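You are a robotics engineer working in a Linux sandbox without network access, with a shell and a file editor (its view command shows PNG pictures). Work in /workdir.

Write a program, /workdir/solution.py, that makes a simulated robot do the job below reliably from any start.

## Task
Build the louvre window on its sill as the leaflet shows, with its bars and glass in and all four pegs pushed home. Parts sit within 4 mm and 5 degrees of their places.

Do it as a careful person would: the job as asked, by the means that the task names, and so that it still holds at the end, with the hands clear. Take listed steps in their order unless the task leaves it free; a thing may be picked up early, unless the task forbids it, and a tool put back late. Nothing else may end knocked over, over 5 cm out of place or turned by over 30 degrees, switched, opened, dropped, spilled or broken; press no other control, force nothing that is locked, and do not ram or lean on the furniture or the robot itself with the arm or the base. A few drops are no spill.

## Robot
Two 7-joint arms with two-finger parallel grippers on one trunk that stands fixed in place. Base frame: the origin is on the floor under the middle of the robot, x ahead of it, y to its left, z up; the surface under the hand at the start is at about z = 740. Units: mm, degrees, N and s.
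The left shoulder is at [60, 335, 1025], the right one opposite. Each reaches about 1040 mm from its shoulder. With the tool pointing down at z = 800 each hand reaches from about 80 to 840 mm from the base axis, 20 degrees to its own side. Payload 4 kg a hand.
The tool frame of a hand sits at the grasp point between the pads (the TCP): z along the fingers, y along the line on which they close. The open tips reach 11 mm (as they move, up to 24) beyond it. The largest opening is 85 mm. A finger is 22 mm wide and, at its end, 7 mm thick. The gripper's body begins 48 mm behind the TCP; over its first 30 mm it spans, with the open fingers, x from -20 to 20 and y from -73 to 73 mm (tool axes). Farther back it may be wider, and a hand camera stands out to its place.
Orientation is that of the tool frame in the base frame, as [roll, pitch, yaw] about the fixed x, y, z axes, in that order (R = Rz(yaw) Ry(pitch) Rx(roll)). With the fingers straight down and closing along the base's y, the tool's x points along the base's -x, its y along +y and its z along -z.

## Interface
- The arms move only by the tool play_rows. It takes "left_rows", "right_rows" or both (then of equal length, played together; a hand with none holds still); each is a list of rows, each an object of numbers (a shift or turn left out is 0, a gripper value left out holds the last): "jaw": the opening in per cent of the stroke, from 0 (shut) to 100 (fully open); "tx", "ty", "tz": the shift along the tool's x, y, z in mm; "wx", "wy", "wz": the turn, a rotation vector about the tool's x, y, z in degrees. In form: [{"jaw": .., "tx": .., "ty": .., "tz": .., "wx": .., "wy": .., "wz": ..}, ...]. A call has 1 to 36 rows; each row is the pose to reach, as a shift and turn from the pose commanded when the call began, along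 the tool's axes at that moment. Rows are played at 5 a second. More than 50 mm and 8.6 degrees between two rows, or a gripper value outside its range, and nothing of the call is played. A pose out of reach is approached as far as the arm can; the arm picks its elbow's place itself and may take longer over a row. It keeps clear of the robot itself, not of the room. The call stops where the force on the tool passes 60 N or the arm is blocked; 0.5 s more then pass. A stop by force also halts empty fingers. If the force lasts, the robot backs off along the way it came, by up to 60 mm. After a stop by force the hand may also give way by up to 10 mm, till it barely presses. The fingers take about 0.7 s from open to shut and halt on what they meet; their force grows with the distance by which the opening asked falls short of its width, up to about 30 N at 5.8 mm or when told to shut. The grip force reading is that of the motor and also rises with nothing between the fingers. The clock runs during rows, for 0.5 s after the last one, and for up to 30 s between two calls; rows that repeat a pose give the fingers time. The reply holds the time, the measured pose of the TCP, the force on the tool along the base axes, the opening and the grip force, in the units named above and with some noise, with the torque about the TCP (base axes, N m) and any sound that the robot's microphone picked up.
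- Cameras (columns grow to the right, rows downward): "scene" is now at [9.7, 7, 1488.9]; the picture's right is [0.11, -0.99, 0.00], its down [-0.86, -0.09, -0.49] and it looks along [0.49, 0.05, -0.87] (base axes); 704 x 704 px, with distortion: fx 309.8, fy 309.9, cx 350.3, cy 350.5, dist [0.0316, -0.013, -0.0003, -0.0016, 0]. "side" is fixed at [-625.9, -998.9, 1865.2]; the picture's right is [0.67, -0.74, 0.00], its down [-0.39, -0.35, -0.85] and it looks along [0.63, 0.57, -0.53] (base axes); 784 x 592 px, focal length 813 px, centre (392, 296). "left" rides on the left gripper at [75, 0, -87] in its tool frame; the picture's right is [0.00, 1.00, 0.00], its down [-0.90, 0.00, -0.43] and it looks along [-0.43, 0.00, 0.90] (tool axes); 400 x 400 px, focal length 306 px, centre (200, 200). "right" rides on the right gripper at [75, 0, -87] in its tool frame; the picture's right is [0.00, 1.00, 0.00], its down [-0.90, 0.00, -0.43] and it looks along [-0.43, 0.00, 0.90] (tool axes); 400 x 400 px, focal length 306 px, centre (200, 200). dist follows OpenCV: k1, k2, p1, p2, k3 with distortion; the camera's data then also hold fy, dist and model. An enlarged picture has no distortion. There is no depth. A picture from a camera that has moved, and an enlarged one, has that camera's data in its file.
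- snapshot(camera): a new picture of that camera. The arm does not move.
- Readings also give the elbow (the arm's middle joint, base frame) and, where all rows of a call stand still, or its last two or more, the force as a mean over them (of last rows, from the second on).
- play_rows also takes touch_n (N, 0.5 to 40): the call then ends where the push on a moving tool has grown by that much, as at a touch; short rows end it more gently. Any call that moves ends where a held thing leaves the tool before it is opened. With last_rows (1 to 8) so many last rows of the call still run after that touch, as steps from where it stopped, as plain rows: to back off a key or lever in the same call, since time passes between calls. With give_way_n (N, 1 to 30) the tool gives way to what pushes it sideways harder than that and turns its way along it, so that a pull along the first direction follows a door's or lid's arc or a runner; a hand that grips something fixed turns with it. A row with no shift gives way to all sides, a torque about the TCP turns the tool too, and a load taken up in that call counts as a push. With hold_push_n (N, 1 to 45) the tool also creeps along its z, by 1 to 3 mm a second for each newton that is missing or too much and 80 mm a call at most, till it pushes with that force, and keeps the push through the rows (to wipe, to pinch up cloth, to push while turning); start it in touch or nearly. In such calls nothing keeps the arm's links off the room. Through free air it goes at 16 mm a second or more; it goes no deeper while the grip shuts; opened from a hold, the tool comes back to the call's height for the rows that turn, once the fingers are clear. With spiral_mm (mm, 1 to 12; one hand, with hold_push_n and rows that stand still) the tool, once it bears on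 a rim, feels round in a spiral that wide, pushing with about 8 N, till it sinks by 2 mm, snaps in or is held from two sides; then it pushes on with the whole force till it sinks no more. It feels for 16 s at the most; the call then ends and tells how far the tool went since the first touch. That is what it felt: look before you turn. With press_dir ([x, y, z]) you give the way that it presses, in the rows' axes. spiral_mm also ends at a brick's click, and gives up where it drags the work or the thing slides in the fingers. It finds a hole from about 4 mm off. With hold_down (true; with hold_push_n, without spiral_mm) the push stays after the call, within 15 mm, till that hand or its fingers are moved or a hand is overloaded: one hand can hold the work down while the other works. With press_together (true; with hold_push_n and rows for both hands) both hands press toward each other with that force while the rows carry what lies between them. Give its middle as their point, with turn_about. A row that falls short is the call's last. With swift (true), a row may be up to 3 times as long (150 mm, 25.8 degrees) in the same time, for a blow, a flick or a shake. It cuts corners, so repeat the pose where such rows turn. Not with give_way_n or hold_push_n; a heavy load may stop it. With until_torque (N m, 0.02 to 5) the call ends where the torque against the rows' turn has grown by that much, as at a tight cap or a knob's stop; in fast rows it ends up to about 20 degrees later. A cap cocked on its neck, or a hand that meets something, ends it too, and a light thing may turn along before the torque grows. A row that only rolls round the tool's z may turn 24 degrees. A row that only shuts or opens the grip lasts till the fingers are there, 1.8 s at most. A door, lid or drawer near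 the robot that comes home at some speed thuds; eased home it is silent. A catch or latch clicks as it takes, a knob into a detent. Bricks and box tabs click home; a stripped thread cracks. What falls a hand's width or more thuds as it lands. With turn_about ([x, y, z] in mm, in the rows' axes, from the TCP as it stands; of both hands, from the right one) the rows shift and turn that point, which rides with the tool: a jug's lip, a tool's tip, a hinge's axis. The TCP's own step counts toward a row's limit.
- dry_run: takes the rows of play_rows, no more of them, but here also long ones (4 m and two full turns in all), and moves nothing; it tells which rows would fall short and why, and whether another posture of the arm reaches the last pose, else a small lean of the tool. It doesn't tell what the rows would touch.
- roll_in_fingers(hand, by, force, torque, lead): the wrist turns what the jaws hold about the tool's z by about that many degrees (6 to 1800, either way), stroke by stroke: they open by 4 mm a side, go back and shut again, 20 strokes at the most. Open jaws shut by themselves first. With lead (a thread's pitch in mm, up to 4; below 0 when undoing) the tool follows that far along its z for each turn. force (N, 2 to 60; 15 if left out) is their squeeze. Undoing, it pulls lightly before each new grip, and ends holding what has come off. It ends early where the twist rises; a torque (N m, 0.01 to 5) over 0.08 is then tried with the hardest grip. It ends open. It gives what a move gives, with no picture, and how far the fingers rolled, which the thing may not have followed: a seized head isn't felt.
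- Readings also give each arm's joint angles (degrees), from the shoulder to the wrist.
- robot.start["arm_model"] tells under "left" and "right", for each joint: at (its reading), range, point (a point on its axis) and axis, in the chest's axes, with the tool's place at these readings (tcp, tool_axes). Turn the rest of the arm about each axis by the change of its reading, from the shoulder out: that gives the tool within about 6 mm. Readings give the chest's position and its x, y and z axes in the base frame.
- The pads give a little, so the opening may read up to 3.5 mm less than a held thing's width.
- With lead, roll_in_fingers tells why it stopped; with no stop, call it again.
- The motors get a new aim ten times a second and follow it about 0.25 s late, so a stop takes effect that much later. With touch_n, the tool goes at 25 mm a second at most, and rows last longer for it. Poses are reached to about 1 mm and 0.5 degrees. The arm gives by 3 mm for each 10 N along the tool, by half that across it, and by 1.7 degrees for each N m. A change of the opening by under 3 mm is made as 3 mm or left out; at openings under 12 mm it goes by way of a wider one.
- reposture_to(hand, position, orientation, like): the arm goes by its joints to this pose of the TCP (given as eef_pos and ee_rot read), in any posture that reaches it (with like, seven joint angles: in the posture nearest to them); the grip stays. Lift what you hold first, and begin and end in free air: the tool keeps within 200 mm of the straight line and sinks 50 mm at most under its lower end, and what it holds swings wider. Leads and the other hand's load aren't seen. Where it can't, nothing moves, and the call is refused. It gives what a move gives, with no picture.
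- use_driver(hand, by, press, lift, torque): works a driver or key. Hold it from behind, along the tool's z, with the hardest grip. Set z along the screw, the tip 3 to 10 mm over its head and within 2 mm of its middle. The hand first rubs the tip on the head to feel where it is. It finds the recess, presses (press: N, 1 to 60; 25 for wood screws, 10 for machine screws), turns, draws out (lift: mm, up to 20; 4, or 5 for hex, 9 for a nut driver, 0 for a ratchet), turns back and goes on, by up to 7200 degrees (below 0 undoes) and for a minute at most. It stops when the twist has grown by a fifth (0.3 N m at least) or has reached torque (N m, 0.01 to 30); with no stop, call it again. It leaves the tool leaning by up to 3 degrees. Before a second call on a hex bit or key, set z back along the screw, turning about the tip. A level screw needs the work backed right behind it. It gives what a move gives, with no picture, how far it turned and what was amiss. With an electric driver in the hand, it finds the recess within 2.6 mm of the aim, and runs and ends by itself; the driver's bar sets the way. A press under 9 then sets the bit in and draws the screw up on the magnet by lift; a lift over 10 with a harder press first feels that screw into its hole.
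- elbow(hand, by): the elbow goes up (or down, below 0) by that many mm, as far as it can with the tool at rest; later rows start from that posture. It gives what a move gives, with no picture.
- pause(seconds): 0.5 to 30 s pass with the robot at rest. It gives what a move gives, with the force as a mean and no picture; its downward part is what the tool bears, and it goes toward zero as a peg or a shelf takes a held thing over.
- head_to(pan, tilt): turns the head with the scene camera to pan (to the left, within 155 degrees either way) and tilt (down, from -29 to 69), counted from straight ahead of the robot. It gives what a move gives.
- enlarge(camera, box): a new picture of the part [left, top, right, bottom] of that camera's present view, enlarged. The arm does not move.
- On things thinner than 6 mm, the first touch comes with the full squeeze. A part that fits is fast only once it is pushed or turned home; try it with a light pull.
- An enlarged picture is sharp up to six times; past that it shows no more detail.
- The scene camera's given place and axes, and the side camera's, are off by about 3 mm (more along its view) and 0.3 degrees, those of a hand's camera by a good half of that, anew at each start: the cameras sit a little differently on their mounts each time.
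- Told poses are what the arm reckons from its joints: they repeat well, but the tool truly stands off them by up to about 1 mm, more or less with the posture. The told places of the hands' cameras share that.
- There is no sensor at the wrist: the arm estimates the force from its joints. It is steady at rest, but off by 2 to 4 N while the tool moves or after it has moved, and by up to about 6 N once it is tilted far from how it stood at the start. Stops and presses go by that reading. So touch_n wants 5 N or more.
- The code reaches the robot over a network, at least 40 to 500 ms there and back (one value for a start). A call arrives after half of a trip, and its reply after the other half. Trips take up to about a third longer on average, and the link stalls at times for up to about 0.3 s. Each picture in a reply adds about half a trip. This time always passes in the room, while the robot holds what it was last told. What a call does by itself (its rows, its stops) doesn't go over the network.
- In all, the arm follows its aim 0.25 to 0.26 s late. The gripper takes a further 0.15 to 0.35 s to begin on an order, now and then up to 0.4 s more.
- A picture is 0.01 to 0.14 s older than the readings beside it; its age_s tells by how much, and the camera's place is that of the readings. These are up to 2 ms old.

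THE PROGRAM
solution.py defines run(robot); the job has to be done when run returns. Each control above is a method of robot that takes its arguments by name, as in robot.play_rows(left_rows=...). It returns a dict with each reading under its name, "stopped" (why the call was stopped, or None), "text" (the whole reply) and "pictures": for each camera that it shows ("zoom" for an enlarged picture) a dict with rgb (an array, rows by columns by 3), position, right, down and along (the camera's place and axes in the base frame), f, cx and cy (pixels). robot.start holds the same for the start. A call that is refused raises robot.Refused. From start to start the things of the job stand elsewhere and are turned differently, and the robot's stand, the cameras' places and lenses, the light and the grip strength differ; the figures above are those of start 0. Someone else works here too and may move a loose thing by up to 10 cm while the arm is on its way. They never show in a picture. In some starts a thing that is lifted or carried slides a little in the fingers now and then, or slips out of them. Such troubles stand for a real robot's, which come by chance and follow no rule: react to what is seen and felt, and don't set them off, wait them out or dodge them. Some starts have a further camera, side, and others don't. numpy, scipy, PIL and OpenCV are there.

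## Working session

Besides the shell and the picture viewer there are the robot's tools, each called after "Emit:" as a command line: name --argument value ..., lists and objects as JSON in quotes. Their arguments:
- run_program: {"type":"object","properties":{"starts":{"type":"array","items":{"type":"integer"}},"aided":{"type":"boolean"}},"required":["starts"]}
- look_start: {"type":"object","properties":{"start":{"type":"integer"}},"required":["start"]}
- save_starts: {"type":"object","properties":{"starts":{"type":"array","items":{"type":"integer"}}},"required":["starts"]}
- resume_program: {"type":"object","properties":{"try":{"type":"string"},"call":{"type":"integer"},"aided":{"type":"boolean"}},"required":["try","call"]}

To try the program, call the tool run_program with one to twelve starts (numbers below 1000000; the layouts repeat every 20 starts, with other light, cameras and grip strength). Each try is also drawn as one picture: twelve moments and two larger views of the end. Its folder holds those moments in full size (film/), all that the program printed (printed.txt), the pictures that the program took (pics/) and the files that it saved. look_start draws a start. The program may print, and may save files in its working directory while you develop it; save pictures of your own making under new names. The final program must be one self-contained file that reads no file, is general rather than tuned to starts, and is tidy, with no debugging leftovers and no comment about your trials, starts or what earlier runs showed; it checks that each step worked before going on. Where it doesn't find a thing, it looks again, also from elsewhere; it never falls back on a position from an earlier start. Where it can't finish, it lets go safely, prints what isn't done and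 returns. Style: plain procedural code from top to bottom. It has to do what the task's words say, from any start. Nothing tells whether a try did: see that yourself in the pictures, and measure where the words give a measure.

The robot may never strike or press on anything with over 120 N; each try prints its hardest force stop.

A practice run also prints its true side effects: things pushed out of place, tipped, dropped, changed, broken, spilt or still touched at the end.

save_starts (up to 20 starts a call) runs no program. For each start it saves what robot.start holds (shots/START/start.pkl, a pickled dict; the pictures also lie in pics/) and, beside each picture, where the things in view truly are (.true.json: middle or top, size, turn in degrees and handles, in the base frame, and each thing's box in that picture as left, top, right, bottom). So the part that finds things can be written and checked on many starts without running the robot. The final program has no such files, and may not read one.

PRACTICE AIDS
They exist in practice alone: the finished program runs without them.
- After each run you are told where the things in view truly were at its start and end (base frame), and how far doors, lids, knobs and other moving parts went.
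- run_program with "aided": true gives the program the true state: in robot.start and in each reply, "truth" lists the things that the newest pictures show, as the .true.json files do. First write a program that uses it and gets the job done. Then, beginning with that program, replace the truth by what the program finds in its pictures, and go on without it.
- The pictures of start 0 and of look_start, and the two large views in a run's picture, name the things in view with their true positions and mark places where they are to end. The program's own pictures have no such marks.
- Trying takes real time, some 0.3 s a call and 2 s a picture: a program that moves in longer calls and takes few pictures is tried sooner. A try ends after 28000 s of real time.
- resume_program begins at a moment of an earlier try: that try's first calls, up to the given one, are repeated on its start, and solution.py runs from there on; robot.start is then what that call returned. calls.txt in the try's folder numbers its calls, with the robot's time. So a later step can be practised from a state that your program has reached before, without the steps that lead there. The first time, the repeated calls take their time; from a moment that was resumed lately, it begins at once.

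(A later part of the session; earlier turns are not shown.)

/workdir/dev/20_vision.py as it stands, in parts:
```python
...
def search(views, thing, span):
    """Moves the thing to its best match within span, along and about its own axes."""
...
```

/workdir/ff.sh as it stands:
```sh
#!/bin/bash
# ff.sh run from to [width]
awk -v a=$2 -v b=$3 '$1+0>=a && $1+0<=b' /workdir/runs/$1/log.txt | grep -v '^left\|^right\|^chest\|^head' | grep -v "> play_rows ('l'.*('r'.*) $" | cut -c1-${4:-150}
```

```bash
cd /workdir; for r in 083 084 085 086; do echo "=== $r"; grep -v "> " runs/${r}_start126/log.txt | cut -c1-150 | awk 'NR<=40'; done; tail -40 runs/087_start126/solution.py | head -5; grep -n "def dev_resume" -A45 runs/087_start126/solution.py | cut -c1-170 | head -90
```

```text
=== 083
1 spot head rail [1] [371.1 34.4 772.0][-0.00 -0.00 -1.71] [0.0 -0.1 -0.0 -0.0 -0.0 -0.0] 1.00
2 spot head rail [2] [371.1 34.5 772.0][-0.00 -0.00 -1.71] [-0.0 0.1 -0.0 0.0 -0.0 0.0] 1.00
3 TRUE play_rows ['right_rows'] 525.9 ([590.0, 45.0, 760.0], -94.0) [-1.5 -0.1 0.8] [1.3 0.3 0.6]
4 spot peg block [4] [545.9 -349.3 777.0][-0.00 -0.00 -5.45] [0.9 1.2 -0.0 -0.0 0.0 0.1] 0.98
5 TRUE play_rows ['right_rows'] 527.7 ([590.0, 45.0, 760.0], -94.0) [-1.4 -0.1 0.8] [-0.1 -1.2 0.7]
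6 TRUE play_rows ['right_rows', 'touch_n'] 530.5 ([590.0, 45.0, 760.0], -94.0) [-1.5 -0.1 1.0] [2.4 1.4 1.0]
6 grip peg [2.4 1.4 1.0] [-27.4, 41.2, -33.4, 121.2, 71.4, 23.0, 110.9]
7 TRUE play_rows ['right_rows'] 532.0 ([590.0, 45.0, 760.0], -94.0) [-1.6 -0.1 0.9] [2.9 1.7 0.3]
7 aside [0.0 0.0 0.0] roll 0
8 TRUE play_rows ['right_rows'] 535.3 ([590.0, 45.0, 760.0], -94.0) [-1.5 -0.2 0.7] [1.9 -0.8 -1.0]
9 TRUE play_rows ['right_rows'] 538.2 ([590.0, 45.0, 760.0], -94.0) [-1.7 -0.1 0.4] [0.7 0.0 -0.8]
10 check 10 0.88 334 0.98
11 TRUE play_rows ['right_rows'] 541.0 ([590.0, 45.0, 760.0], -94.0) [-1.7 0.4 1.1] [0.6 0.6 0.0]
12 TRUE play_rows ['left_rows'] 545.2 ([590.0, 45.0, 760.0], -94.0) [-1.3 1.8 0.4] [1.4 0.6 -0.7]
13 check 13 0.83 222 0.98
14 TRUE play_rows ['left_rows'] 548.0 ([590.0, 45.0, 760.0], -94.0) [-2.9 0.1 2.2] [1.5 0.4 -0.2]
15 TRUE play_rows ['left_rows', 'touch_n'] 550.1 ([590.0, 45.0, 760.0], -94.0) [-1.7 1.5 2.0] [1.4 0.4 -0.2]
16 TRUE play_rows ['left_rows', 'touch_n'] 552.5 ([590.0, 45.0, 760.0], -94.0) [2.2 -1.7 0.5] [1.5 0.4 -0.2]
16 backed [14.1 -2.0 -2.3] [2.2 -1.7 0.5] [11.5, 72.2, -42.3, 48.3, 17.5, 55.9, 62.2] [453.0, 256.9, 1156.8]
17 TRUE play_rows ['right_rows'] 553.6 ([590.0, 45.0, 760.0], -94.0) [2.3 -1.7 0.5] [1.4 0.3 -0.2]
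19 sight [18, 19] [-0.6 -0.6 -0.5 0.1 0.6 0.4] held [1.00] [1.00 0.00] anchors [1.00 0.97] ['[-0.4 -1.3 -0.6]', '[-0.1 -0.0 -0.1]']
20 TRUE play_rows ['right_rows'] 555.8 ([590.0, 45.0, 760.0], -94.0) [2.0 -1.4 0.7] [0.9 1.1 0.0]
20 lined [0.20 -0.08 0.37] [0.17 -0.19 -0.36] [14.2, 44.2, -36.7, 115.2, 70.2, 37.2, 73.6]
20 in [-12.79 0.25 0.20 0.17 -0.19 -0.36] [0.9 1.1 0.0]
21 TRUE play_rows ['right_rows', 'touch_n'] 558.4 ([590.0, 45.0, 760.0], -94.0) [2.3 -1.5 0.4] [-5.7 1.2 2.4]
21 in [0.17 0.65 0.14 0.17 0.01 -0.36] [-5.7 1.2 2.4]
21 press [0.0 0.0 0.0 0.0 0.0 0.0] [0.0 0.0 0.0 0.0 0.0 0.0] [0.0 0.0 0.0 0.0 0.0 0.0] [-179.9, -27.0, -94.3] [179.8, 14.5, 175.4]
22 TRUE play_rows ['left_rows', 'right_rows'] 559.5 ([590.0, 45.0, 760.0], -94.0) [2.3 -1.6 0.5] [-6.0 2.1 1.8]
22 press [0.0 0.0 0.0 2.0 0.4 -0.8] [0.0 0.0 0.0 0.2 -0.6 0.8] [0.0 -0.1 0.1 -0.3 0.9 -0.6] [-179.9, -27.0, -94.3] [179.9, 14.4, 175.5]
23 TRUE play_rows ['left_rows', 'right_rows'] 560.6 ([590.0, 45.0, 760.0], -94.0) [2.5 -1.5 0.3] [-9.9 2.4 1.4]
23 press [0.1 0.1 0.1 4.9 0.0 -0.8] [-0.1 -0.1 -0.1 1.4 -0.6 1.1] [0.2 0.0 -0.1 -4.2 1.2 -1.0] [-179.9, -27.0, -94.3] [179.9, 14.2, 175.6]
24 TRUE play_rows ['left_rows', 'right_rows'] 561.6 ([591.0, 45.0, 760.0], -94.0) [4.9 -2.0 -0.6] [-13.2 1.6 1.4]
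24 press [2.2 1.5 0.1 7.4 -0.6 -1.0] [-2.3 -1.6 -0.1 3.1 -0.4 1.6] [2.6 -0.5 -1.0 -7.5 0.4 -1.0] [-179.7, -27.0, -94.3] [180.0, 13.9, 175.7]
25 TRUE play_rows ['left_rows', 'right_rows'] 562.7 ([591.0, 45.0, 760.0], -94.0) [9.2 -3.1 -0.7] [-13.4 1.8 1.1]
25 press [2.2 1.6 0.2 9.3 -0.6 -1.0] [-5.5 -2.3 -0.4 4.0 -0.6 1.9] [6.9 -1.6 -1.1 -7.7 0.6 -1.3] [-179.4, -27.0, -94.2] [179.9, 13.9, 175.6]
26 TRUE play_rows ['left_rows', 'right_rows'] 563.8 ([591.0, 45.0, 760.0], -94.0) [14.5 -3.6 -2.8] [-12.6 1.9 0.8]
26 press [2.2 1.7 0.3 13.0 -0.8 -1.3] [-8.7 -3.2 -0.8 4.3 -0.8 2.5] [12.2 -2.1 -3.2 -6.9 0.7 -1.6] [-179.1, -27.3, -94.0] [179.9, 13.8, 175.7]
27 TRUE play_rows ['left_rows', 'right_rows'] 566.2 ([591.0, 45.0, 760.0], -94.0) [2.8 -2.7 -0.2] [-6.0 1.0 2.0]
27 eased 11.0 of 0.0 lag 4.4 push 6.9 [2.2 1.6 0.1 13.0 -0.6 -1.8] [0.5 -1.2 -0.6 -0.3 -0.2 -0.4] [11.9, 46.1, -37.3, 111.2, 68.1, 38.4, 79.6]
28 TRUE play_rows ['right_rows'] 567.7 ([591.0, 45.0, 760.0], -94.0) [2.5 -2.5 0.1] [0.1 0.1 -1.5]
=== 084
2 check 2 0.86 334 0.99
5 backed [14.0 -0.8 -2.1] [1.8 -0.4 0.7] [11.0, 72.2, -42.8, 48.9, 17.9, 55.4, 62.1] [452.9, 260.0, 1157.0]
6 TOUCH 0 [589.0 45.0 -94.0] [1.9 -0.5 0.5] None
7 TOUCH 1 [589.0 45.0 -94.0] [1.0 0.2 3.1] None
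8 TOUCH 2 [589.0 45.0 -94.0] [2.6 -0.3 2.9] None
9 TOUCH 3 [589.0 45.0 -94.0] [1.5 -0.9 2.0] None
10 TOUCH 4 [589.0 45.0 -94.0] [1.4 -1.0 1.9] None
11 TOUCH 5 [589.0 45.0 -94.0] [2.0 -1.0 0.9] None
12 TOUCH 6 [589.0 45.0 -94.0] [-1.8 0.7 1.7] None
13 TOUCH 7 [589.0 45.0 -94.0] [-0.1 1.7 1.8] None
14 TOUCH 8 [589.0 45.0 -94.0] [-0.7 1.0 1.4] None
15 TOUCH 9 [589.0 45.0 -94.0] [-1.1 1.8 1.5] None
16 TOUCH 10 [589.0 45.0 -94.0] [-1.6 1.7 2.0] None
17 TOUCH 11 [589.0 45.0 -94.0] [-0.9 1.6 2.1] None
18 TOUCH 12 [589.0 45.0 -94.0] [1.0 0.8 1.5] None
19 TOUCH 13 [589.0 45.0 -95.0] [0.8 1.5 1.4] None
20 TOUCH 14 [589.0 45.0 -95.0] [2.0 0.5 1.0] None
21 TOUCH 15 [589.0 45.0 -95.0] [2.6 0.6 2.0] None
22 TOUCH 16 [589.0 45.0 -95.0] [2.4 0.6 2.1] None
23 TOUCH 17 [589.0 45.0 -95.0] [1.7 1.8 2.7] None
24 TOUCH 18 [589.0 45.0 -95.0] [4.3 0.2 1.7] None
25 TOUCH 19 [588.0 45.0 -95.0] [2.9 0.6 2.2] None
26 TOUCH 20 [588.0 45.0 -95.0] [2.9 0.6 2.2] None
27 TOUCH 21 [588.0 45.0 -95.0] [1.6 1.1 3.2] None
28 TOUCH 22 [588.0 45.0 -95.0] [2.0 0.1 3.5] None
29 TOUCH 23 [588.0 45.0 -95.0] [1.0 0.4 3.5] None
30 TOUCH 24 [588.0 45.0 -95.0] [2.0 0.1 2.5] None
31 TOUCH 25 [588.0 45.0 -95.0] [2.9 -1.6 2.4] None
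32 TOUCH 26 [574.0 48.0 -90.0] [-3.9 0.5 2.1] None
33 TOUCH 27 [574.0 48.0 -90.0] [-2.7 0.9 1.9] None
34 TOUCH 28 [574.0 48.0 -90.0] [-3.3 -0.3 1.9] None
35 TOUCH 29 [574.0 48.0 -90.0] [-2.8 -0.4 1.0] None
36 TOUCH 30 [574.0 48.0 -90.0] [-2.3 -0.9 1.3] None
37 TOUCH 31 [574.0 48.0 -90.0] [-1.8 0.1 2.2] None
38 TOUCH 32 [574.0 48.0 -90.0] [-2.4 0.0 0.9] None
39 TOUCH 33 [574.0 48.0 -90.0] [-1.5 0.4 1.4] None
40 TOUCH 34 [574.0 48.0 -90.0] [-2.0 0.4 2.8] None
41 TOUCH 35 [574.0 48.0 -90.0] [-3.1 0.0 2.4] None
42 TOUCH 36 [574.0 48.0 -90.0] [-2.7 1.4 2.8] None
43 TOUCH 37 [574.0 48.0 -90.0] [-2.6 0.2 2.7] None
=== 085
1 spot sill [1] [589.9 42.7 780.0][-0.00 0.00 -4.39] [-0.1 -0.0 0.0 0.0 0.0 0.0] 0.95
2 spot sill [2] [590.0 42.8 780.0][-0.00 0.00 -4.39] [0.1 0.0 -0.0 0.0 0.0 -0.0] 0.99
21 spot sill [21] [586.1 42.9 780.0][-0.00 0.00 -6.12] [-3.9 -0.1 0.0 -0.0 0.0 -1.7] 0.94
22 spot sill [22] [586.1 43.0 780.0][-0.00 0.00 -6.11] [0.0 0.1 0.0 0.0 0.0 0.0] 0.97
41 spot sill [41] [583.4 43.5 780.0][-0.00 0.00 -4.80] [-2.8 0.2 0.0 0.0 0.0 1.3] 0.94
42 spot sill [42] [583.4 43.6 780.0][-0.00 0.00 -4.79] [-0.0 0.1 0.0 0.0 0.0 0.0] 0.98
51 spot sill [51] [550.4 46.9 780.0][0.00 0.00 4.17] [-33.2 0.5 0.0 -0.0 0.0 9.0] 0.92
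52 spot sill [52] [550.5 46.9 780.0][0.00 0.00 4.17] [0.1 0.0 0.0 -0.0 0.0 0.0] 0.97
71 spot sill [71] [546.6 47.1 780.0][0.00 0.00 6.00] [-3.9 0.5 0.0 -0.0 0.0 1.8] 0.93
72 spot sill [72] [546.7 47.2 780.0][0.00 0.00 6.01] [0.1 0.1 0.0 -0.0 0.0 0.0] 0.98
91 spot sill [91] [542.4 46.6 780.0][0.00 0.00 4.04] [-4.4 -0.2 0.0 -0.0 -0.0 -2.0] 0.93
92 spot sill [92] [542.5 46.6 780.0][0.00 0.00 4.05] [0.1 -0.0 0.0 -0.0 0.0 0.0] 0.97
111 spot sill [111] [538.4 46.7 780.0][0.00 0.00 5.97] [-4.0 0.4 0.0 -0.0 -0.0 1.9] 0.95
112 spot sill [112] [538.6 46.8 780.0][0.00 0.00 5.98] [0.1 0.1 0.0 -0.0 0.0 0.0] 0.99
131 spot sill [131] [534.2 46.1 780.0][0.00 0.00 4.00] [-4.4 -0.2 0.0 -0.0 0.0 -2.0] 0.93
132 spot sill [132] [534.2 46.3 780.0][0.00 0.00 4.01] [0.1 0.2 0.0 -0.0 0.0 0.0] 0.99
151 spot sill [151] [530.6 46.3 780.0][0.00 0.00 5.66] [-3.6 0.3 0.0 -0.0 -0.0 1.7] 0.94
152 spot sill [152] [530.8 46.3 780.0][0.00 0.00 5.68] [0.1 -0.0 0.0 -0.0 0.0 0.0] 1.00
171 spot sill [171] [526.2 45.6 780.0][-0.00 0.00 3.55] [-4.6 -0.2 0.0 -0.0 0.0 -2.1] 0.94
172 spot sill [172] [526.4 45.7 780.0][-0.00 0.00 3.56] [0.1 0.1 0.0 0.0 0.0 0.0] 0.99
191 spot sill [191] [522.0 45.8 780.0][0.00 0.00 5.61] [-4.4 0.4 0.0 -0.0 -0.0 2.1] 0.94
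192 spot sill [192] [522.1 46.0 780.0][0.00 0.00 5.63] [0.1 0.1 0.0 -0.0 0.0 0.0] 0.99
211 spot sill [211] [517.4 45.3 780.0][-0.00 0.00 3.51] [-4.7 -0.2 0.0 -0.0 0.0 -2.1] 0.94
212 spot sill [212] [517.5 45.4 780.0][-0.00 0.00 3.52] [0.1 0.1 0.0 -0.0 0.0 0.0] 1.00
=== 086
1 spot sill [1] [589.9 42.7 780.0][-0.00 0.00 -4.39] [-0.1 -0.0 0.0 0.0 0.0 0.0] 0.94
2 spot sill [2] [590.0 42.8 780.0][-0.00 0.00 -4.39] [0.0 0.1 -0.0 0.0 0.0 0.0] 0.99
10 spot sill [10] [558.2 46.7 780.0][0.00 0.00 4.66] [-32.0 1.5 0.0 -0.0 0.0 9.0] 0.94
11 spot sill [11] [558.3 46.8 780.0][0.00 0.00 4.68] [0.1 0.0 0.0 -0.0 0.0 0.0] 0.98
28 spot sill [28] [555.3 46.2 780.0][0.00 0.00 3.35] [-3.0 -0.4 0.0 -0.0 0.0 -1.3] 0.93
29 spot sill [29] [555.4 46.2 780.0][-0.00 0.00 3.35] [0.0 0.0 0.0 -0.0 0.0 -0.0] 0.97
46 spot sill [46] [552.2 45.6 780.0][-0.00 0.00 1.87] [-3.2 -0.4 0.0 -0.0 0.0 -1.5] 0.94
47 spot sill [47] [552.3 45.6 780.0][-0.00 0.00 1.86] [0.1 -0.0 0.0 -0.0 0.0 -0.0] 0.97
64 spot sill [64] [549.2 44.8 780.0][-0.00 0.00 0.39] [-3.2 -0.7 0.0 0.0 -0.0 -1.5] 0.92
65 spot sill [65] [549.4 45.0 780.0][-0.00 0.00 0.39] [0.2 0.2 0.0 0.0 0.0 -0.0] 0.98
82 spot sill [82] [546.6 44.6 780.0][-0.00 0.00 -0.83] [-2.8 -0.4 0.0 -0.0 -0.0 -1.2] 0.94
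83 spot sill [83] [546.7 44.6 780.0][-0.00 0.00 -0.82] [0.1 0.1 0.0 0.0 0.0 0.0] 0.98
100 spot sill [100] [544.6 44.5 780.0][-0.00 0.00 -1.82] [-2.1 -0.2 0.0 -0.0 -0.0 -1.0] 0.92
101 spot sill [101] [544.7 44.5 780.0][-0.00 0.00 -1.81] [0.1 -0.0 0.0 0.0 0.0 0.0] 0.98
118 spot sill [118] [541.9 44.2 780.0][-0.00 0.00 -3.18] [-2.8 -0.4 0.0 0.0 -0.0 -1.4] 0.96
119 spot sill [119] [541.9 44.3 780.0][-0.00 0.00 -3.18] [0.1 0.1 0.0 0.0 0.0 0.0] 0.98
136 spot sill [136] [540.2 44.6 780.0][-0.00 0.00 -2.27] [-1.8 0.2 0.0 0.0 -0.0 0.9] 0.91
137 spot sill [137] [540.2 44.6 780.0][-0.00 0.00 -2.28] [0.0 0.1 0.0 0.0 0.0 -0.0] 0.98
154 spot sill [154] [538.1 45.2 780.0][-0.00 0.00 -1.20] [-2.1 0.5 0.0 -0.0 -0.0 1.1] 0.95
155 spot sill [155] [538.2 45.2 780.0][-0.00 0.00 -1.19] [0.0 0.0 0.0 0.0 0.0 0.0] 0.99
172 spot sill [172] [535.4 44.9 780.0][-0.00 0.00 -2.44] [-2.8 -0.3 0.0 0.0 -0.0 -1.2] 0.93
173 spot sill [173] [535.5 45.0 780.0][-0.00 0.00 -2.44] [0.1 0.0 0.0 0.0 0.0 0.0] 0.99
190 spot sill [190] [533.2 45.5 780.0][-0.00 0.00 -1.28] [-2.3 0.4 0.0 0.0 -0.0 1.2] 0.96
191 spot sill [191] [533.4 45.5 780.0][-0.00 0.00 -1.28] [0.2 -0.0 0.0 0.0 0.0 0.0] 0.99
208 spot sill [208] [530.9 45.4 780.0][-0.00 0.00 -2.43] [-2.5 -0.2 0.0 -0.0 -0.0 -1.2] 0.94
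209 spot sill [209] [531.0 45.3 780.0][-0.00 0.00 -2.43] [0.1 -0.0 0.0 0.0 0.0 0.0] 1.00
225 spot sill [225] [527.8 40.0 780.0][-0.00 0.00 -1.26] [-2.9 -5.4 0.0 -0.0 -0.0 1.2] 0.93
226 spot sill [226] [527.8 40.1 780.0][-0.00 0.00 -1.26] [-0.0 0.1 0.0 -0.0 0.0 -0.0] 0.98
243 spot sill [243] [525.1 39.7 780.0][-0.00 0.00 -2.57] [-2.7 -0.5 0.0 0.0 0.0 -1.3] 0.94
244 spot sill [244] [525.2 39.9 780.0][-0.00 0.00 -2.58] [0.1 0.2 0.0 -0.0 0.0 -0.0] 0.99
261 spot sill [261] [522.9 40.3 780.0][-0.00 0.00 -1.40] [-2.3 0.3 0.0 -0.0 -0.0 1.2] 0.95
262 spot sill [262] [523.0 40.5 780.0][-0.00 0.00 -1.40] [0.1 0.2 0.0 0.0 0.0 0.0] 0.98
279 spot sill [279] [520.5 41.0 780.0][-0.00 0.00 -0.17] [-2.5 0.4 0.0 0.0 -0.0 1.2] 0.96
280 spot sill [280] [520.7 41.2 780.0][-0.00 0.00 -0.18] [0.1 0.2 0.0 -0.0 0.0 -0.0] 0.99
297 spot sill [297] [517.6 40.6 780.0][-0.00 0.00 -1.56] [-3.0 -0.6 0.0 0.0 -0.0 -1.4] 0.96
298 spot sill [298] [517.9 40.8 780.0][-0.00 0.00 -1.56] [0.2 0.2 0.0 0.0 0.0 -0.0] 0.99
                    k=part['fuse']
                    if k>=len(rows): part['fuse']-=len(rows); continue
                    part['fuse']=None; jaw=float(min(100,(job[hand]['width']+14)/.85))
                    note('DROP',part['name'],'from',pp(part['pose']),'row',k,'of',len(rows))
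                    rows=rows[:k]+[{**r,'jaw':jaw} for r in (rows+rows[-1:]*3)[k:k+3]]
1953:def dev_resume():
1954-    if RESUME: dev_load(RESUME)
1955-    if 'dev_hook' in globals(): dev_hook()
1956-    return bool(RESUME)
1957-def dev_trouble():
1958-    note(DBG['reply']['text'])
1959-    dev_save('trouble%d'%DBG['calls'])
1960-    for c,p in(('scene',[(300,-550,740),(800,600,1000)]),('left',None),('right',None)): draw([look(c,p)],[])
1961-_next_peg=next_peg
1962-def next_peg(y):
1963-    for p in job['pegs']:
1964-        if 'seat' in p and not p['home']: return p
1965-    return _next_peg(y)
1966-# fault injection: part['fuse'] = number of moving rows after which the fingers open
1967-_call=call
1968-def call(control, **kw):
1969-    if control=='play_rows':
1970-        for hand in HANDS:
1971-            rows=kw.get(hand+'_rows')
1972-            for part in contents(job[hand]):
1973-                if rows and part.get('fuse') is not None and len([k for k in kw if k.endswith('_rows')])==1:
1974-                    k=part['fuse']
1975-                    if k>=len(rows): part['fuse']-=len(rows); continue
1976-                    part['fuse']=None; jaw=float(min(100,(job[hand]['width']+14)/.85))
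1977-                    note('DROP',part['name'],'from',pp(part['pose']),'row',k,'of',len(rows))
1978-                    rows=rows[:k]+[{**r,'jaw':jaw} for r in (rows+rows[-1:]*3)[k:k+3]]
1979-                    job['robot'].play_rows(**{hand+'_rows':rows})
1980-                    job['robot'].pause(seconds=1.5)
1981-                    return _call('play_rows',**{hand+'_rows':[{'jaw':0.0}]*2})
1982-    return _call(control, **kw)
1983-RESUME='/workdir/runs/080_start126/job_peg2_0.pkl'
1984-def true_sill():
1985-    t=[t for t in job['last'].get('truth',[]) if t['name']=='window sill'][0]
1986-    return np.r_[t['centre'][:2],t['yaw']]
1987-def back2(y,spin,dz):
1988-    seat = job['sill']['pose']@shift(-62,y,-15)
1989-    tool = shift(11.5+124, 0, dz) @ pointing(0, 90+spin) @ shift(z=-24)
1990-    R=turn("x",-27)
1991-    goal = seat @ R @ tool
1992-    behind = shift(*9 * seat[:3, 0]) @ goal
1993-    move('left',*route('left',raised(behind, 30)),raised(behind, 30),opening=0)
1994-    descend("left", behind)
1995-    feel("left", shift(*(1+11*np.sin(np.radians(abs(spin))))*seat[:3,0])@goal, 6, stride=1.0)
1996-    return seat[:3,0],between(np.eye(4),R)[3]
1997-def build():
1998-  n=0
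```

```bash
cd /workdir; ./ff.sh 078_start111 545 606 230 | grep -v "enlarge" | head -70; sed -n 1997,2020p runs/087_start126/solution.py; echo; grep -n "^def build" -A22 runs/085_start126/solution.py | tail -24;  grep -n "^def build" -A22 runs/084_start126/solution.py | tail -24
```

```text
546 lined [0.02 -1.00 -0.04] [0.32 -0.23 -0.16] [42.2, 43.4, -28.4, 53.7, 27.8, 73.0, 107.7]
546 in [-16.90 -0.85 -0.07 0.32 -0.23 -0.16] [0.3 -0.2 -0.3]
547 in [4.23 -0.34 -0.29 0.22 -0.23 -0.18] [-1.5 -0.4 -0.2]
547 press [0.0 0.0 0.0 0.0 0.0 0.0] [0.0 0.0 0.0 0.0 0.0 0.0] [0.0 0.0 0.0 0.0 0.0 0.0] [179.9, -19.2, -94.5] [169.6, 12.4, 172.9]
548 press [0.0 0.0 0.0 2.4 0.5 0.3] [0.0 0.0 0.0 -0.2 -0.7 -0.3] [0.2 0.0 0.0 0.1 0.1 0.5] [179.9, -19.2, -94.5] [169.5, 12.3, 172.8]
549 press [0.0 0.0 0.0 6.3 -0.6 0.6] [0.0 0.0 -0.0 0.1 -0.3 -0.7] [0.2 -0.1 0.2 1.2 1.1 0.3] [179.9, -19.2, -94.5] [169.5, 12.4, 172.8]
550 press [0.0 0.0 0.0 10.1 -0.9 0.3] [-0.0 -0.0 0.0 0.5 -0.1 -0.6] [0.2 -0.1 0.0 0.9 0.3 0.5] [179.9, -19.2, -94.5] [169.6, 12.3, 172.9]
551 eased 10.1 of -0.2 lag 0.5 push -0.9 [0.0 0.0 0.0 10.3 -0.9 0.4] [0.1 -0.1 0.0 0.9 0.3 0.5] [40.9, 46.2, -28.3, 48.0, 27.8, 75.2, 111.4]
553 grip peg [2.3 -0.4 1.5] [15.0, 38.8, -49.4, 85.1, 37.8, 30.4, 96.8]
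555    > play_rows ('r', '[463.7 188.3 1013.4]', '[6.8 -2.1 0.2]', 14.8) 
558 sight [557, 558] [2.3 0.0 -3.7 0.0 11.8 0.1] held [0.79 0.82 0.99] [0.99 0.00] anchors [0.21 0.05] ['[-0.1 0.0 -0.4]', '[-0.0 -0.0 -0.0]']
558 TROUBLE the peg or its place is not to be seen where it should be
558 time_s: 1106.8
558 ==== SAVE trouble558 call 558
563    > play_rows ('r', '[456.5 192.9 1095.5]', '[3.4 -1.9 0.4]', 0.0) stopped in row 4 (right hand): the held thing left the tool
564 TROUBLE the peg slipped out of the fingers
564 time_s: 1117.5
564 ==== SAVE trouble564 call 564
569 spot sill [569] [594.1 51.0 780.0][0.00 0.00 -5.97] [-6.9 3.9 0.0 0.0 0.0 -1.2] 0.35
570 spot sill [570] [567.3 60.0 780.0][0.00 0.00 7.58] [-34.4 10.6 -0.0 -0.0 0.0 12.3] 0.86
571 spot sill [571] [567.4 59.9 780.0][0.00 0.00 7.60] [0.1 -0.1 -0.0 0.0 0.0 0.0] 0.86
572 spot sill [572] [567.4 60.0 780.0][0.00 0.00 7.59] [-0.0 0.1 -0.0 0.0 0.0 -0.0] 0.89
572 inspect peg 572 [-21.4 2.6 0.8 -0.0 0.1 -4.5] [0.64 0.46 0.56 1.00] 1.00
573 spot sill [573] [567.4 60.0 780.0][0.00 0.00 7.59] [0.0 0.0 -0.0 0.0 0.0 0.0] 0.87
573 inspect peg 573 [-21.4 2.6 0.8 -0.0 0.1 -4.5] [0.66 0.36 0.56 0.96] 1.00
573 ==== SAVE peg3_1 call 573
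575 spot sill [575] [567.6 59.9 780.0][0.00 0.00 7.60] [0.1 -0.1 0.0 0.0 0.0 0.0] 0.89
577 grip peg [1.0 -1.7 1.5] [32.2, 46.1, -55.1, 61.7, 47.8, 75.2, 101.9]
578 aside [0.0 0.0 0.0] roll 10
579    > play_rows ('r', '[396.6 181.8 1012.4]', '[8.4 -3.1 -3.4]', 14.8) 
579 SHORT right [-2.9 -2.6 6.0 0.4 -0.1 -0.1] [32.9, 42.2, -55.3, 70.3, 46.5, 72.2, 95.2] 0
580    > play_rows ('r', '[390.5 183.9 1074.5]', '[0.7 -0.9 0.7]', 0.0) stopped in row 3 (right hand): the held thing left the tool
581 TROUBLE the peg slipped out of the fingers
581 time_s: 1148.6
581 ==== SAVE trouble581 call 581
586 spot sill [586] [564.5 66.8 780.0][0.00 0.00 5.73] [-2.2 7.2 0.0 0.0 0.0 -1.9] 0.40
587 spot sill [587] [540.6 67.4 780.0][0.00 0.00 17.09] [-25.7 11.0 -0.0 -0.0 -0.0 9.5] 0.89
588 spot sill [588] [540.8 67.4 780.0][0.00 0.00 17.09] [0.1 -0.1 -0.0 -0.0 0.0 -0.0] 0.93
589 spot sill [589] [540.8 67.3 780.0][0.00 0.00 17.09] [-0.0 -0.0 -0.0 -0.0 0.0 -0.0] 0.91
589 inspect peg 589 [-21.2 2.5 0.7 0.0 0.1 -4.2] [0.53 0.46 0.63 1.00] 1.00
590 spot sill [590] [540.8 67.4 780.0][0.00 0.00 17.09] [0.0 0.0 -0.0 -0.0 0.0 -0.0] 0.90
590 inspect peg 590 [-21.2 2.5 0.7 0.0 0.1 -4.2] [0.56 0.47 0.63 1.00] 1.00
590 ==== SAVE peg3_2 call 590
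592 spot sill [592] [540.8 67.4 780.0][0.00 0.00 17.10] [0.0 0.0 -0.0 0.0 0.0 0.0] 0.83
594 grip peg [1.3 -0.6 0.3] [28.6, 41.3, -57.3, 72.1, 44.1, 69.7, 107.3]
595 aside [0.0 0.0 0.0] roll 10
596    > play_rows ('r', '[351.7 157.7 1012.4]', '[8.2 -1.3 -2.7]', 14.8) 
596 SHORT right [-2.3 -3.8 5.8 0.3 0.1 -0.2] [28.8, 36.9, -57.9, 80.9, 42.8, 66.5, 101.2] 0
597    > play_rows ('r', '[347.3 159.0 1072.7]', '[1.5 -1.0 0.8]', 0.0) stopped in row 3 (right hand): the held thing left the tool
598 TROUBLE the peg slipped out of the fingers
598 time_s: 1179.6
598 ==== SAVE trouble598 call 598
603 spot sill [603] [536.4 71.3 780.0][0.00 0.00 18.91] [-3.1 5.0 0.0 -0.0 -0.0 1.8] 0.42
604 spot sill [604] [512.9 69.5 780.0][0.00 0.00 26.64] [-26.0 10.2 -0.0 0.0 0.0 9.5] 0.90
605 spot sill [605] [513.0 69.5 780.0][0.00 0.00 26.64] [0.0 -0.1 -0.0 0.0 0.0 0.0] 0.94
606 spot sill [606] [513.0 69.5 780.0][0.00 0.00 26.64] [0.0 0.0 -0.0 0.0 0.0 0.0] 0.95
606 inspect peg 606 [-21.2 2.4 0.6 0.0 0.1 -3.7] [0.44 0.44 0.53 1.00] 1.00
def build():
  n=0
  for rep in range(1):
    for spin,dz in((12,-3),(-12,-3),(12,-3),(-12,-3),(12,-3),(-12,-3),(0,-3),(0,-3)):
        n+=1; y=-JAMB_Y
        find(job['sill'])
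        way,roll=back2(y,spin,dz); start=tool_pose('left'); last=true_sill(); first=last; kicks=[]
        for i in range(8):
            t=tool_pose('left'); rows=[]
            for j in range(36):
                d=0.008*(36*i+j)
                rows+=[as_row(t,shift(*-way*d)@start@turn('z',1.5*np.sin(j*np.pi/9))@shift(z=24)@turn('x',0.8*np.sin((36*i+j)*.13))@shift(z=-24))]
            r=call('play_rows',left_rows=rows)
            now=true_sill()
            if np.abs(now-last).max()>2: kicks.append((i,now-last)); break
            last=now
        print(rep,'spin',spin,'dz',dz,'y',y,'roll %.0f'%roll,'moved',last-first,'kicks',kicks)

1876-            install(peg, peg["beam"], peg["seat"], put_peg)
1877-
1878-
1879-def stand_down():
1880-    """Puts down what the hands hold, where it came from if the way there is free, and parks them."""
1881-    for hand, step in itertools.product(HANDS, (retrace, put_down)):
--
1997:def build():
1998-  n=0
1999-  for rep in range(4):
2000-    for spin,dz in((0,-3),(12,-3),(0,-9)):
2001-        n+=1; y=JAMB_Y*(-1)**n
2002-        find(job['sill'])
2003-        way,roll=back2(y,spin,dz); start=tool_pose('left'); last=true_sill(); first=last; kicks=[]
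2004-        for i in range(14):
2005-            t=tool_pose('left'); rows=[]
2006-            for j in range(9):
2007-                d=0.06*(9*i+j)
2008-                rows+=[as_row(t,shift(*-way*k)@start) for k in (d,d,d-1.2,d-1.2)]
2009-            r=call('play_rows',left_rows=rows)
2010-            now=true_sill()
2011-            if np.abs(now-last).max()>2: kicks.append((i,now-last)); break
2012-            last=now
2013-        print(rep,'spin',spin,'dz',dz,'y',y,'roll %.0f'%roll,'moved',last-first,'kicks',kicks)
1871-    for y in (JAMB_Y, -JAMB_Y):
1872-        install(next_peg(y), rail, shift(-29, y, -16), put_peg)
1873-    for peg in job["pegs"]:
1874-        review(peg)
1875-        if not peg["home"]:
1876-            install(peg, peg["beam"], peg["seat"], put_peg)
1877-
1878-
1879-def stand_down():
1880-    """Puts down what the hands hold, where it came from if the way there is free, and parks them."""
1881-    for hand, step in itertools.product(HANDS, (retrace, put_down)):
--
1987:def build():
1988-    peg=next_peg(-JAMB_Y)
1989-    back_beam(peg)
1990-    way=seat_of(peg)[:3,0]; start=tool_pose('left'); last=true_sill()
1991-    for i in range(70):
1992-        d=1.5+0.12*i
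1993-        t=tool_pose('left')
1994-        rows=[as_row(t,shift(*-way*k)@start) for k in (d,d,d,d-1.2,d-1.2)]
1995-        r=call('play_rows',left_rows=rows)
1996-        now=true_sill(); note('TOUCH',i,fmt(now),fmt(r['left_force']),r['stopped'])
1997-        if np.abs(now-last).max()>2: print('kick',i,now-last)
1998-        last=now
```

```bash
cd /workdir; ls runs/089_start153/pics | sed 's/_.*//' | sort -n | uniq | tr '\n' ' ' | cut -c1-2000; echo; cat dev/dbg.py | cut -c1-220; grep -h " sight " runs/088_*/log.txt | sed 's/.*anchors //' | awk '{print $1,$2}' | grep '\]' | sort | awk '{print $2}' | sort | uniq -c | head -20; grep -h " check " runs/088_*/log.txt | awk '{print $4,$5,$6}' | sort | head -12
```

```text
000 005 006 007 009 010 011 012 013 015 016 017 020 022 025 027 030 032 035 037 038 039 041 043 046 055 056 070 073 082 083 091 093 102 103 118 120 129 130 142 144 152 153 164 167 174 175 187 189 195 199 200 203 204 213 215 220 224 225 234 235 236 237 238 239 240 241 242 244 252 253 260 261 262 263 265 272 275 280 281 298 299 300 301 303 306 342 343 344 345 346 347 348 351 357 360 365 367 385 386 387 388 389 390 391 393 400 408 415 422 423 426 428 430 432 433 434 435 436 437 438 440 442 444 447 449 451 453 456 458 460 462 464 467 469 471 473 475 477 479 484 493 494 495 496 498 506 513 520 527 528 529 530 532 540 547 554 561 562 564 565 567 574 581 588 596 597 598 599 601 608 615 622 631 632 634 636 638 640 641 642 643 644 645 646 648 650 652 655 657 659 661 663 665 667 669 672 674 676 678 680 682 684 686 688 690 692 694 697 699 701 703 705 707 709 711 713 715 717 719 722 724 726 728 730 732 734 736 738 740 742 744 747 749 751 753 755 757 759 761 763 765 767 769 



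# ================================================================ development only
import pickle, time
DBG={'n':0,'calls':0,'views':[]}
def fmt(a,n=1): return '['+' '.join('%.*f'%(n,x) for x in np.ravel(a))+']'
def pp(P): return fmt(P[:3,3])+fmt(Rotation.from_matrix(P[:3,:3]).as_euler('xyz',degrees=True),2)
def note(*a):
    with open('log.txt','a') as f: print('%d'%DBG['calls'],*a,file=f)
def dev_start(robot):
    DBG.update(n=0,calls=0,views=[])
    class R:
        Refused=robot.Refused; start=robot.start
        def __getattr__(s,k):
            def f(**kw):
                r=getattr(robot,k)(**kw); DBG['calls']+=1
                if k not in('enlarge','dry_run') and not(k=='pause' and DBG.get('reply',{}).get('stopped')): DBG['reply']=r
                if k=='enlarge': DBG['rgb']=r['pictures']['zoom']['rgb']
                if r.get('truth'): DBG['truth']=r['truth']
                if k in('play_rows','reposture_to'):
                    hs=[h for h in HANDS if h+'_rows' in kw] or HANDS
                    snd=[l for l in r['text'].splitlines() if 'sound' in l.lower() or 'heard' in l.lower()]
                    if r['stopped'] or snd or max(norm(np.array(r[h+'_force'])) for h in hs)>7 or DBG.get('loud'):
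                        note('   >',k,*[(h[0],fmt(r[h+'_eef_pos']),fmt(r[h+'_force']),r[h+'_width']) for h in hs],(r['stopped'] or '').replace('the force on the tool changed by as much as was asked','TOUCH').split('; the
                return r
            return f
    job['robot']=R()
_look=look
def look(camera, points=None, margin=15.0):
    v=_look(camera,points,margin); v['id']=DBG['calls']; v['rgb']=DBG['rgb']
    d={k:v[k] for k in('camera','told','f','centre','arms','pose','id')}; d['rgb']=cv2.imencode('.jpg',v['rgb'][...,::-1],[1,97])[1]
    d['parts']=[(p['name'],p['pose']) for p in job['parts']]; d['tool']={h:tool_pose(h) for h in HANDS}
    with open('views.pkl','ab') as f: pickle.dump(d,f)
    return v
def overlay(view,parts,size=600):
    k=size/view['rgb'].shape[0]; im=cv2.resize(np.ascontiguousarray(view['rgb'][...,::-1]),None,fx=k,fy=k,interpolation=cv2.INTER_CUBIC)
    for part in parts:
        P,way,off=match_edges(view,part,1.0)
        for u,o in zip(project(view,apply(part['pose'],P))*k-.5,off):
            cv2.circle(im,(int(u[0]*16),int(u[1]*16)),16,(0,255,0) if abs(o)<0.8 else (255,0,255),-1,cv2.LINE_AA,4)
    cv2.putText(im,str(view['id']),(5,20),0,.7,(0,255,255),2)
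    return im
def draw(views,parts):
    for v in views: cv2.imwrite('ov%04d.jpg'%v['id'],overlay(v,parts))
def dev_save(name):
    name=name.replace(' ','_'); note('==== SAVE',name,'call',DBG['calls'])
    pickle.dump({k:v for k,v in job.items() if k not in('robot','last')},open('job_%s.pkl'%name,'wb'))
def dev_load(path):
    job.update(pickle.load(open(path,'rb')))
    for h in HANDS: relocate(job[h],tool_pose(h))
def dev_resume():
    if RESUME: dev_load(RESUME)
    if 'dev_hook' in globals(): dev_hook()
    return bool(RESUME)
def dev_trouble():
    note(DBG['reply']['text'])
    dev_save('trouble%d'%DBG['calls'])
    for c,p in(('scene',[(300,-550,740),(800,600,1000)]),('left',None),('right',None)): draw([look(c,p)],[])
_next_peg=next_peg
def next_peg(y):
    for p in job['pegs']:
        if 'seat' in p and not p['home']: return p
    return _next_peg(y)
# fault injection: part['fuse'] = number of moving rows after which the fingers open
_call=call
def call(control, **kw):
    if control=='play_rows':
        for hand in HANDS:
            rows=kw.get(hand+'_rows')
            for part in contents(job[hand]):
                if rows and part.get('fuse') is not None and len([k for k in kw if k.endswith('_rows')])==1:
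                    k=part['fuse']
                    if k>=len(rows): part['fuse']-=len(rows); continue
                    part['fuse']=None; jaw=float(min(100,(job[hand]['width']+14)/.85))
                    note('DROP',part['name'],'from',pp(part['pose']),'row',k,'of',len(rows))
                    rows=rows[:k]+[{**r,'jaw':jaw} for r in (rows+rows[-1:]*3)[k:k+3]]
                    job['robot'].play_rows(**{hand+'_rows':rows})
                    job['robot'].pause(seconds=1.5)
                    return _call('play_rows',**{hand+'_rows':[{'jaw':0.0}]*2})
    return _call(control, **kw)
      1 0.05]
      1 0.10]
      1 0.25]
      1 0.30]
      2 0.45]
      1 0.65]
      1 0.85]
      1 0.90]
      3 0.96]
      1 0.97]
      6 0.98]
     23 0.99]
    106 1.00]
0.00 0 0.00
0.00 0 0.00
0.00 0 0.00
0.00 0 0.00
0.00 0 0.00
0.00 0 0.00
0.00 0 0.00
0.25 2 0.10
0.30 0 0.00
0.40 0 0.00
0.65 13 0.65
0.65 14 0.65
```

View /workdir/runs/089_start153/film.png

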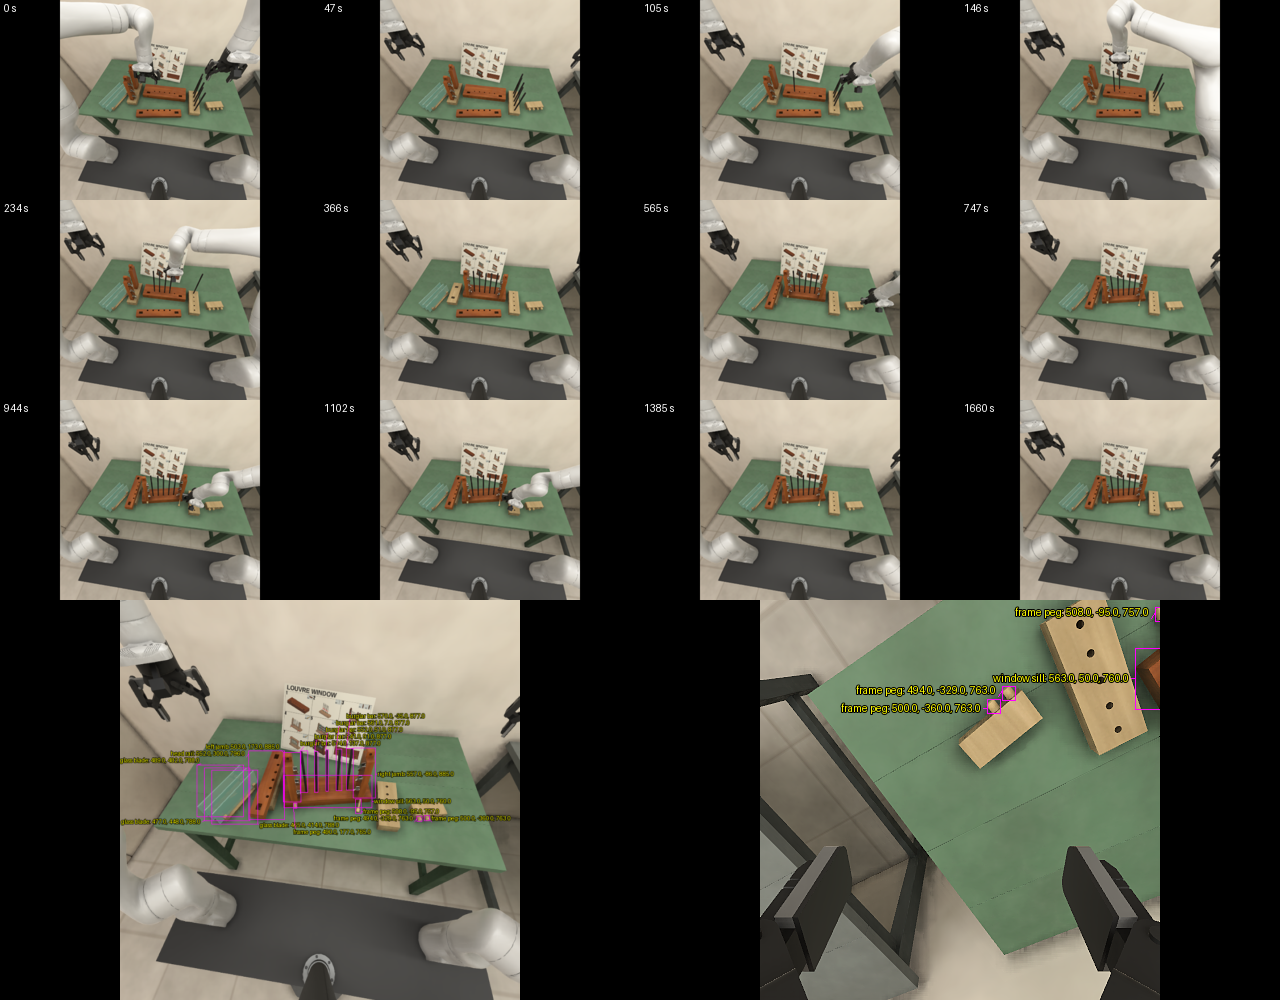

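```bash
cd /workdir; cat > /tmp/b.py <<'E'
import re,glob,collections
rows=[]
for f in sorted(glob.glob('/workdir/runs/0[78]*_start*/log.txt')):
    L=open(f).read().splitlines()
    for i,l in enumerate(L):
        m=re.match(r'(\d+) eased (\S+) of (-?0\.\d) lag (\S+) push (\S+)',l)
        if m:
            nxt=next((k for k in L[i+1:] if ' inspect peg' in k or ' eased ' in k),'')
            if 'inspect' in nxt:
                off=re.search(r'\[(.*?)\]',nxt)[1].split()
                rows.append((float(off[0]),f.split('/')[3],m[1],m[2],m[4],m[5],off[4],off[5]))
rows.sort()
print(len(rows)); 
for r in rows[:25]: print(r)
print(collections.Counter(int(r[0]//3*3) for r in rows))
E
python /tmp/b.py; grep -h " check " runs/08[08]_*/log.txt | awk '$5>80{print $4,$5,$6}' | sort | head -8; sed -n 290,336p runs/089_start153/calls.txt | tr '\n' ';'
```

```text
120
(-43.7, '080_start116', '613', '1.0', '5.9', '13.8', '-0.0', '-1.7')
(-43.3, '088_start143', '208', '0.4', '9.9', '13.3', '-0.0', '-0.2')
(-43.2, '078_start114', '626', '1.2', '9.8', '14.1', '-0.0', '-0.6')
(-43.1, '078_start108', '311', '1.0', '8.1', '14.5', '-0.0', '-1.3')
(-43.0, '088_start148', '394', '1.0', '8.6', '15.2', '-0.0', '-0.7')
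(-42.8, '079_start128', '307', '1.1', '8.0', '14.8', '-0.0', '-0.8')
(-42.8, '088_start154', '290', '0.8', '11.9', '14.5', '-0.0', '0.1')
(-42.6, '088_start140', '663', '1.3', '7.0', '13.4', '-0.0', '-0.4')
(-42.6, '088_start142', '312', '1.7', '8.5', '14.8', '-0.0', '-0.6')
(-42.3, '088_start154', '375', '0.9', '8.5', '14.1', '-0.0', '-0.8')
(-42.1, '088_start161', '247', '0.4', '9.6', '12.8', '-0.0', '-0.3')
(-42.0, '080_start116', '309', '0.9', '7.9', '15.2', '-0.0', '-1.2')
(-41.8, '088_start142', '536', '2.5', '8.9', '14.0', '0.0', '-0.3')
(-41.7, '080_start120', '308', '1.8', '7.9', '14.9', '-0.0', '-1.0')
(-41.4, '078_start108', '228', '1.8', '8.2', '14.4', '0.0', '0.8')
(-41.2, '088_start142', '229', '2.0', '11.0', '14.4', '0.0', '-0.5')
(-40.9, '078_start119', '219', '3.0', '12.8', '14.0', '0.0', '0.4')
(-40.9, '079_start131', '597', '8.5', '6.0', '11.3', '0.0', '-1.4')
(-40.9, '080_start139', '710', '11.2', '8.0', '14.1', '0.0', '-3.2')
(-40.8, '080_start135', '312', '2.4', '7.6', '14.7', '0.0', '-0.4')
(-40.7, '079_start128', '671', '7.0', '6.6', '13.6', '0.0', '-1.9')
(-40.7, '080_start126', '714', '6.7', '6.7', '15.3', '0.0', '-2.0')
(-40.7, '080_start127', '645', '8.9', '7.0', '12.3', '0.0', '-1.8')
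(-40.7, '088_start140', '352', '2.3', '7.8', '14.7', '0.0', '-0.2')
(-40.4, '080_start127', '253', '3.4', '9.7', '10.5', '0.0', '-1.1')
Counter({-42: 38, -39: 34, -36: 14, -33: 13, -45: 11, -30: 5, -27: 2, -24: 1, -21: 1, -15: 1})
0.61 116 0.80
0.65 232 0.88
0.66 207 0.84
0.66 304 0.86
0.68 248 0.93
0.68 301 0.89
0.69 142 0.75
0.69 196 0.79
290 534.5 s play_rows;291 535.7 s play_rows;292 538.3 s play_rows;293 539.7 s play_rows;294 542.3 s play_rows;295 547.3 s play_rows;296 553.3 s play_rows;297 553.5 s enlarge;298 554.4 s enlarge;299 555.7 s enlarge;300 556.4 s enlarge;301 557.6 s enlarge;302 558.3 s enlarge;303 559.8 s enlarge;304 564.6 s play_rows;305 564.9 s enlarge;306 566.5 s play_rows;307 569.7 s play_rows;308 571.3 s play_rows;309 574.7 s play_rows;310 577.9 s play_rows;311 578.1 s enlarge;312 580.8 s play_rows;313 585.1 s play_rows;314 585.4 s enlarge;315 588.2 s play_rows;316 590.4 s play_rows;317 593.0 s play_rows;318 594.1 s play_rows;319 594.4 s enlarge;320 594.9 s enlarge;321 596.9 s play_rows;322 598.0 s play_rows;323 599.2 s play_rows;324 602.1 s play_rows;325 603.4 s pause;326 604.6 s play_rows;327 605.8 s play_rows;328 607.0 s play_rows;329 608.1 s play_rows;330 610.7 s play_rows;331 612.3 s play_rows;332 613.7 s play_rows;333 616.3 s play_rows;334 622.3 s play_rows;335 625.1 s reposture_to;336 629.9 s play_rows;
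```

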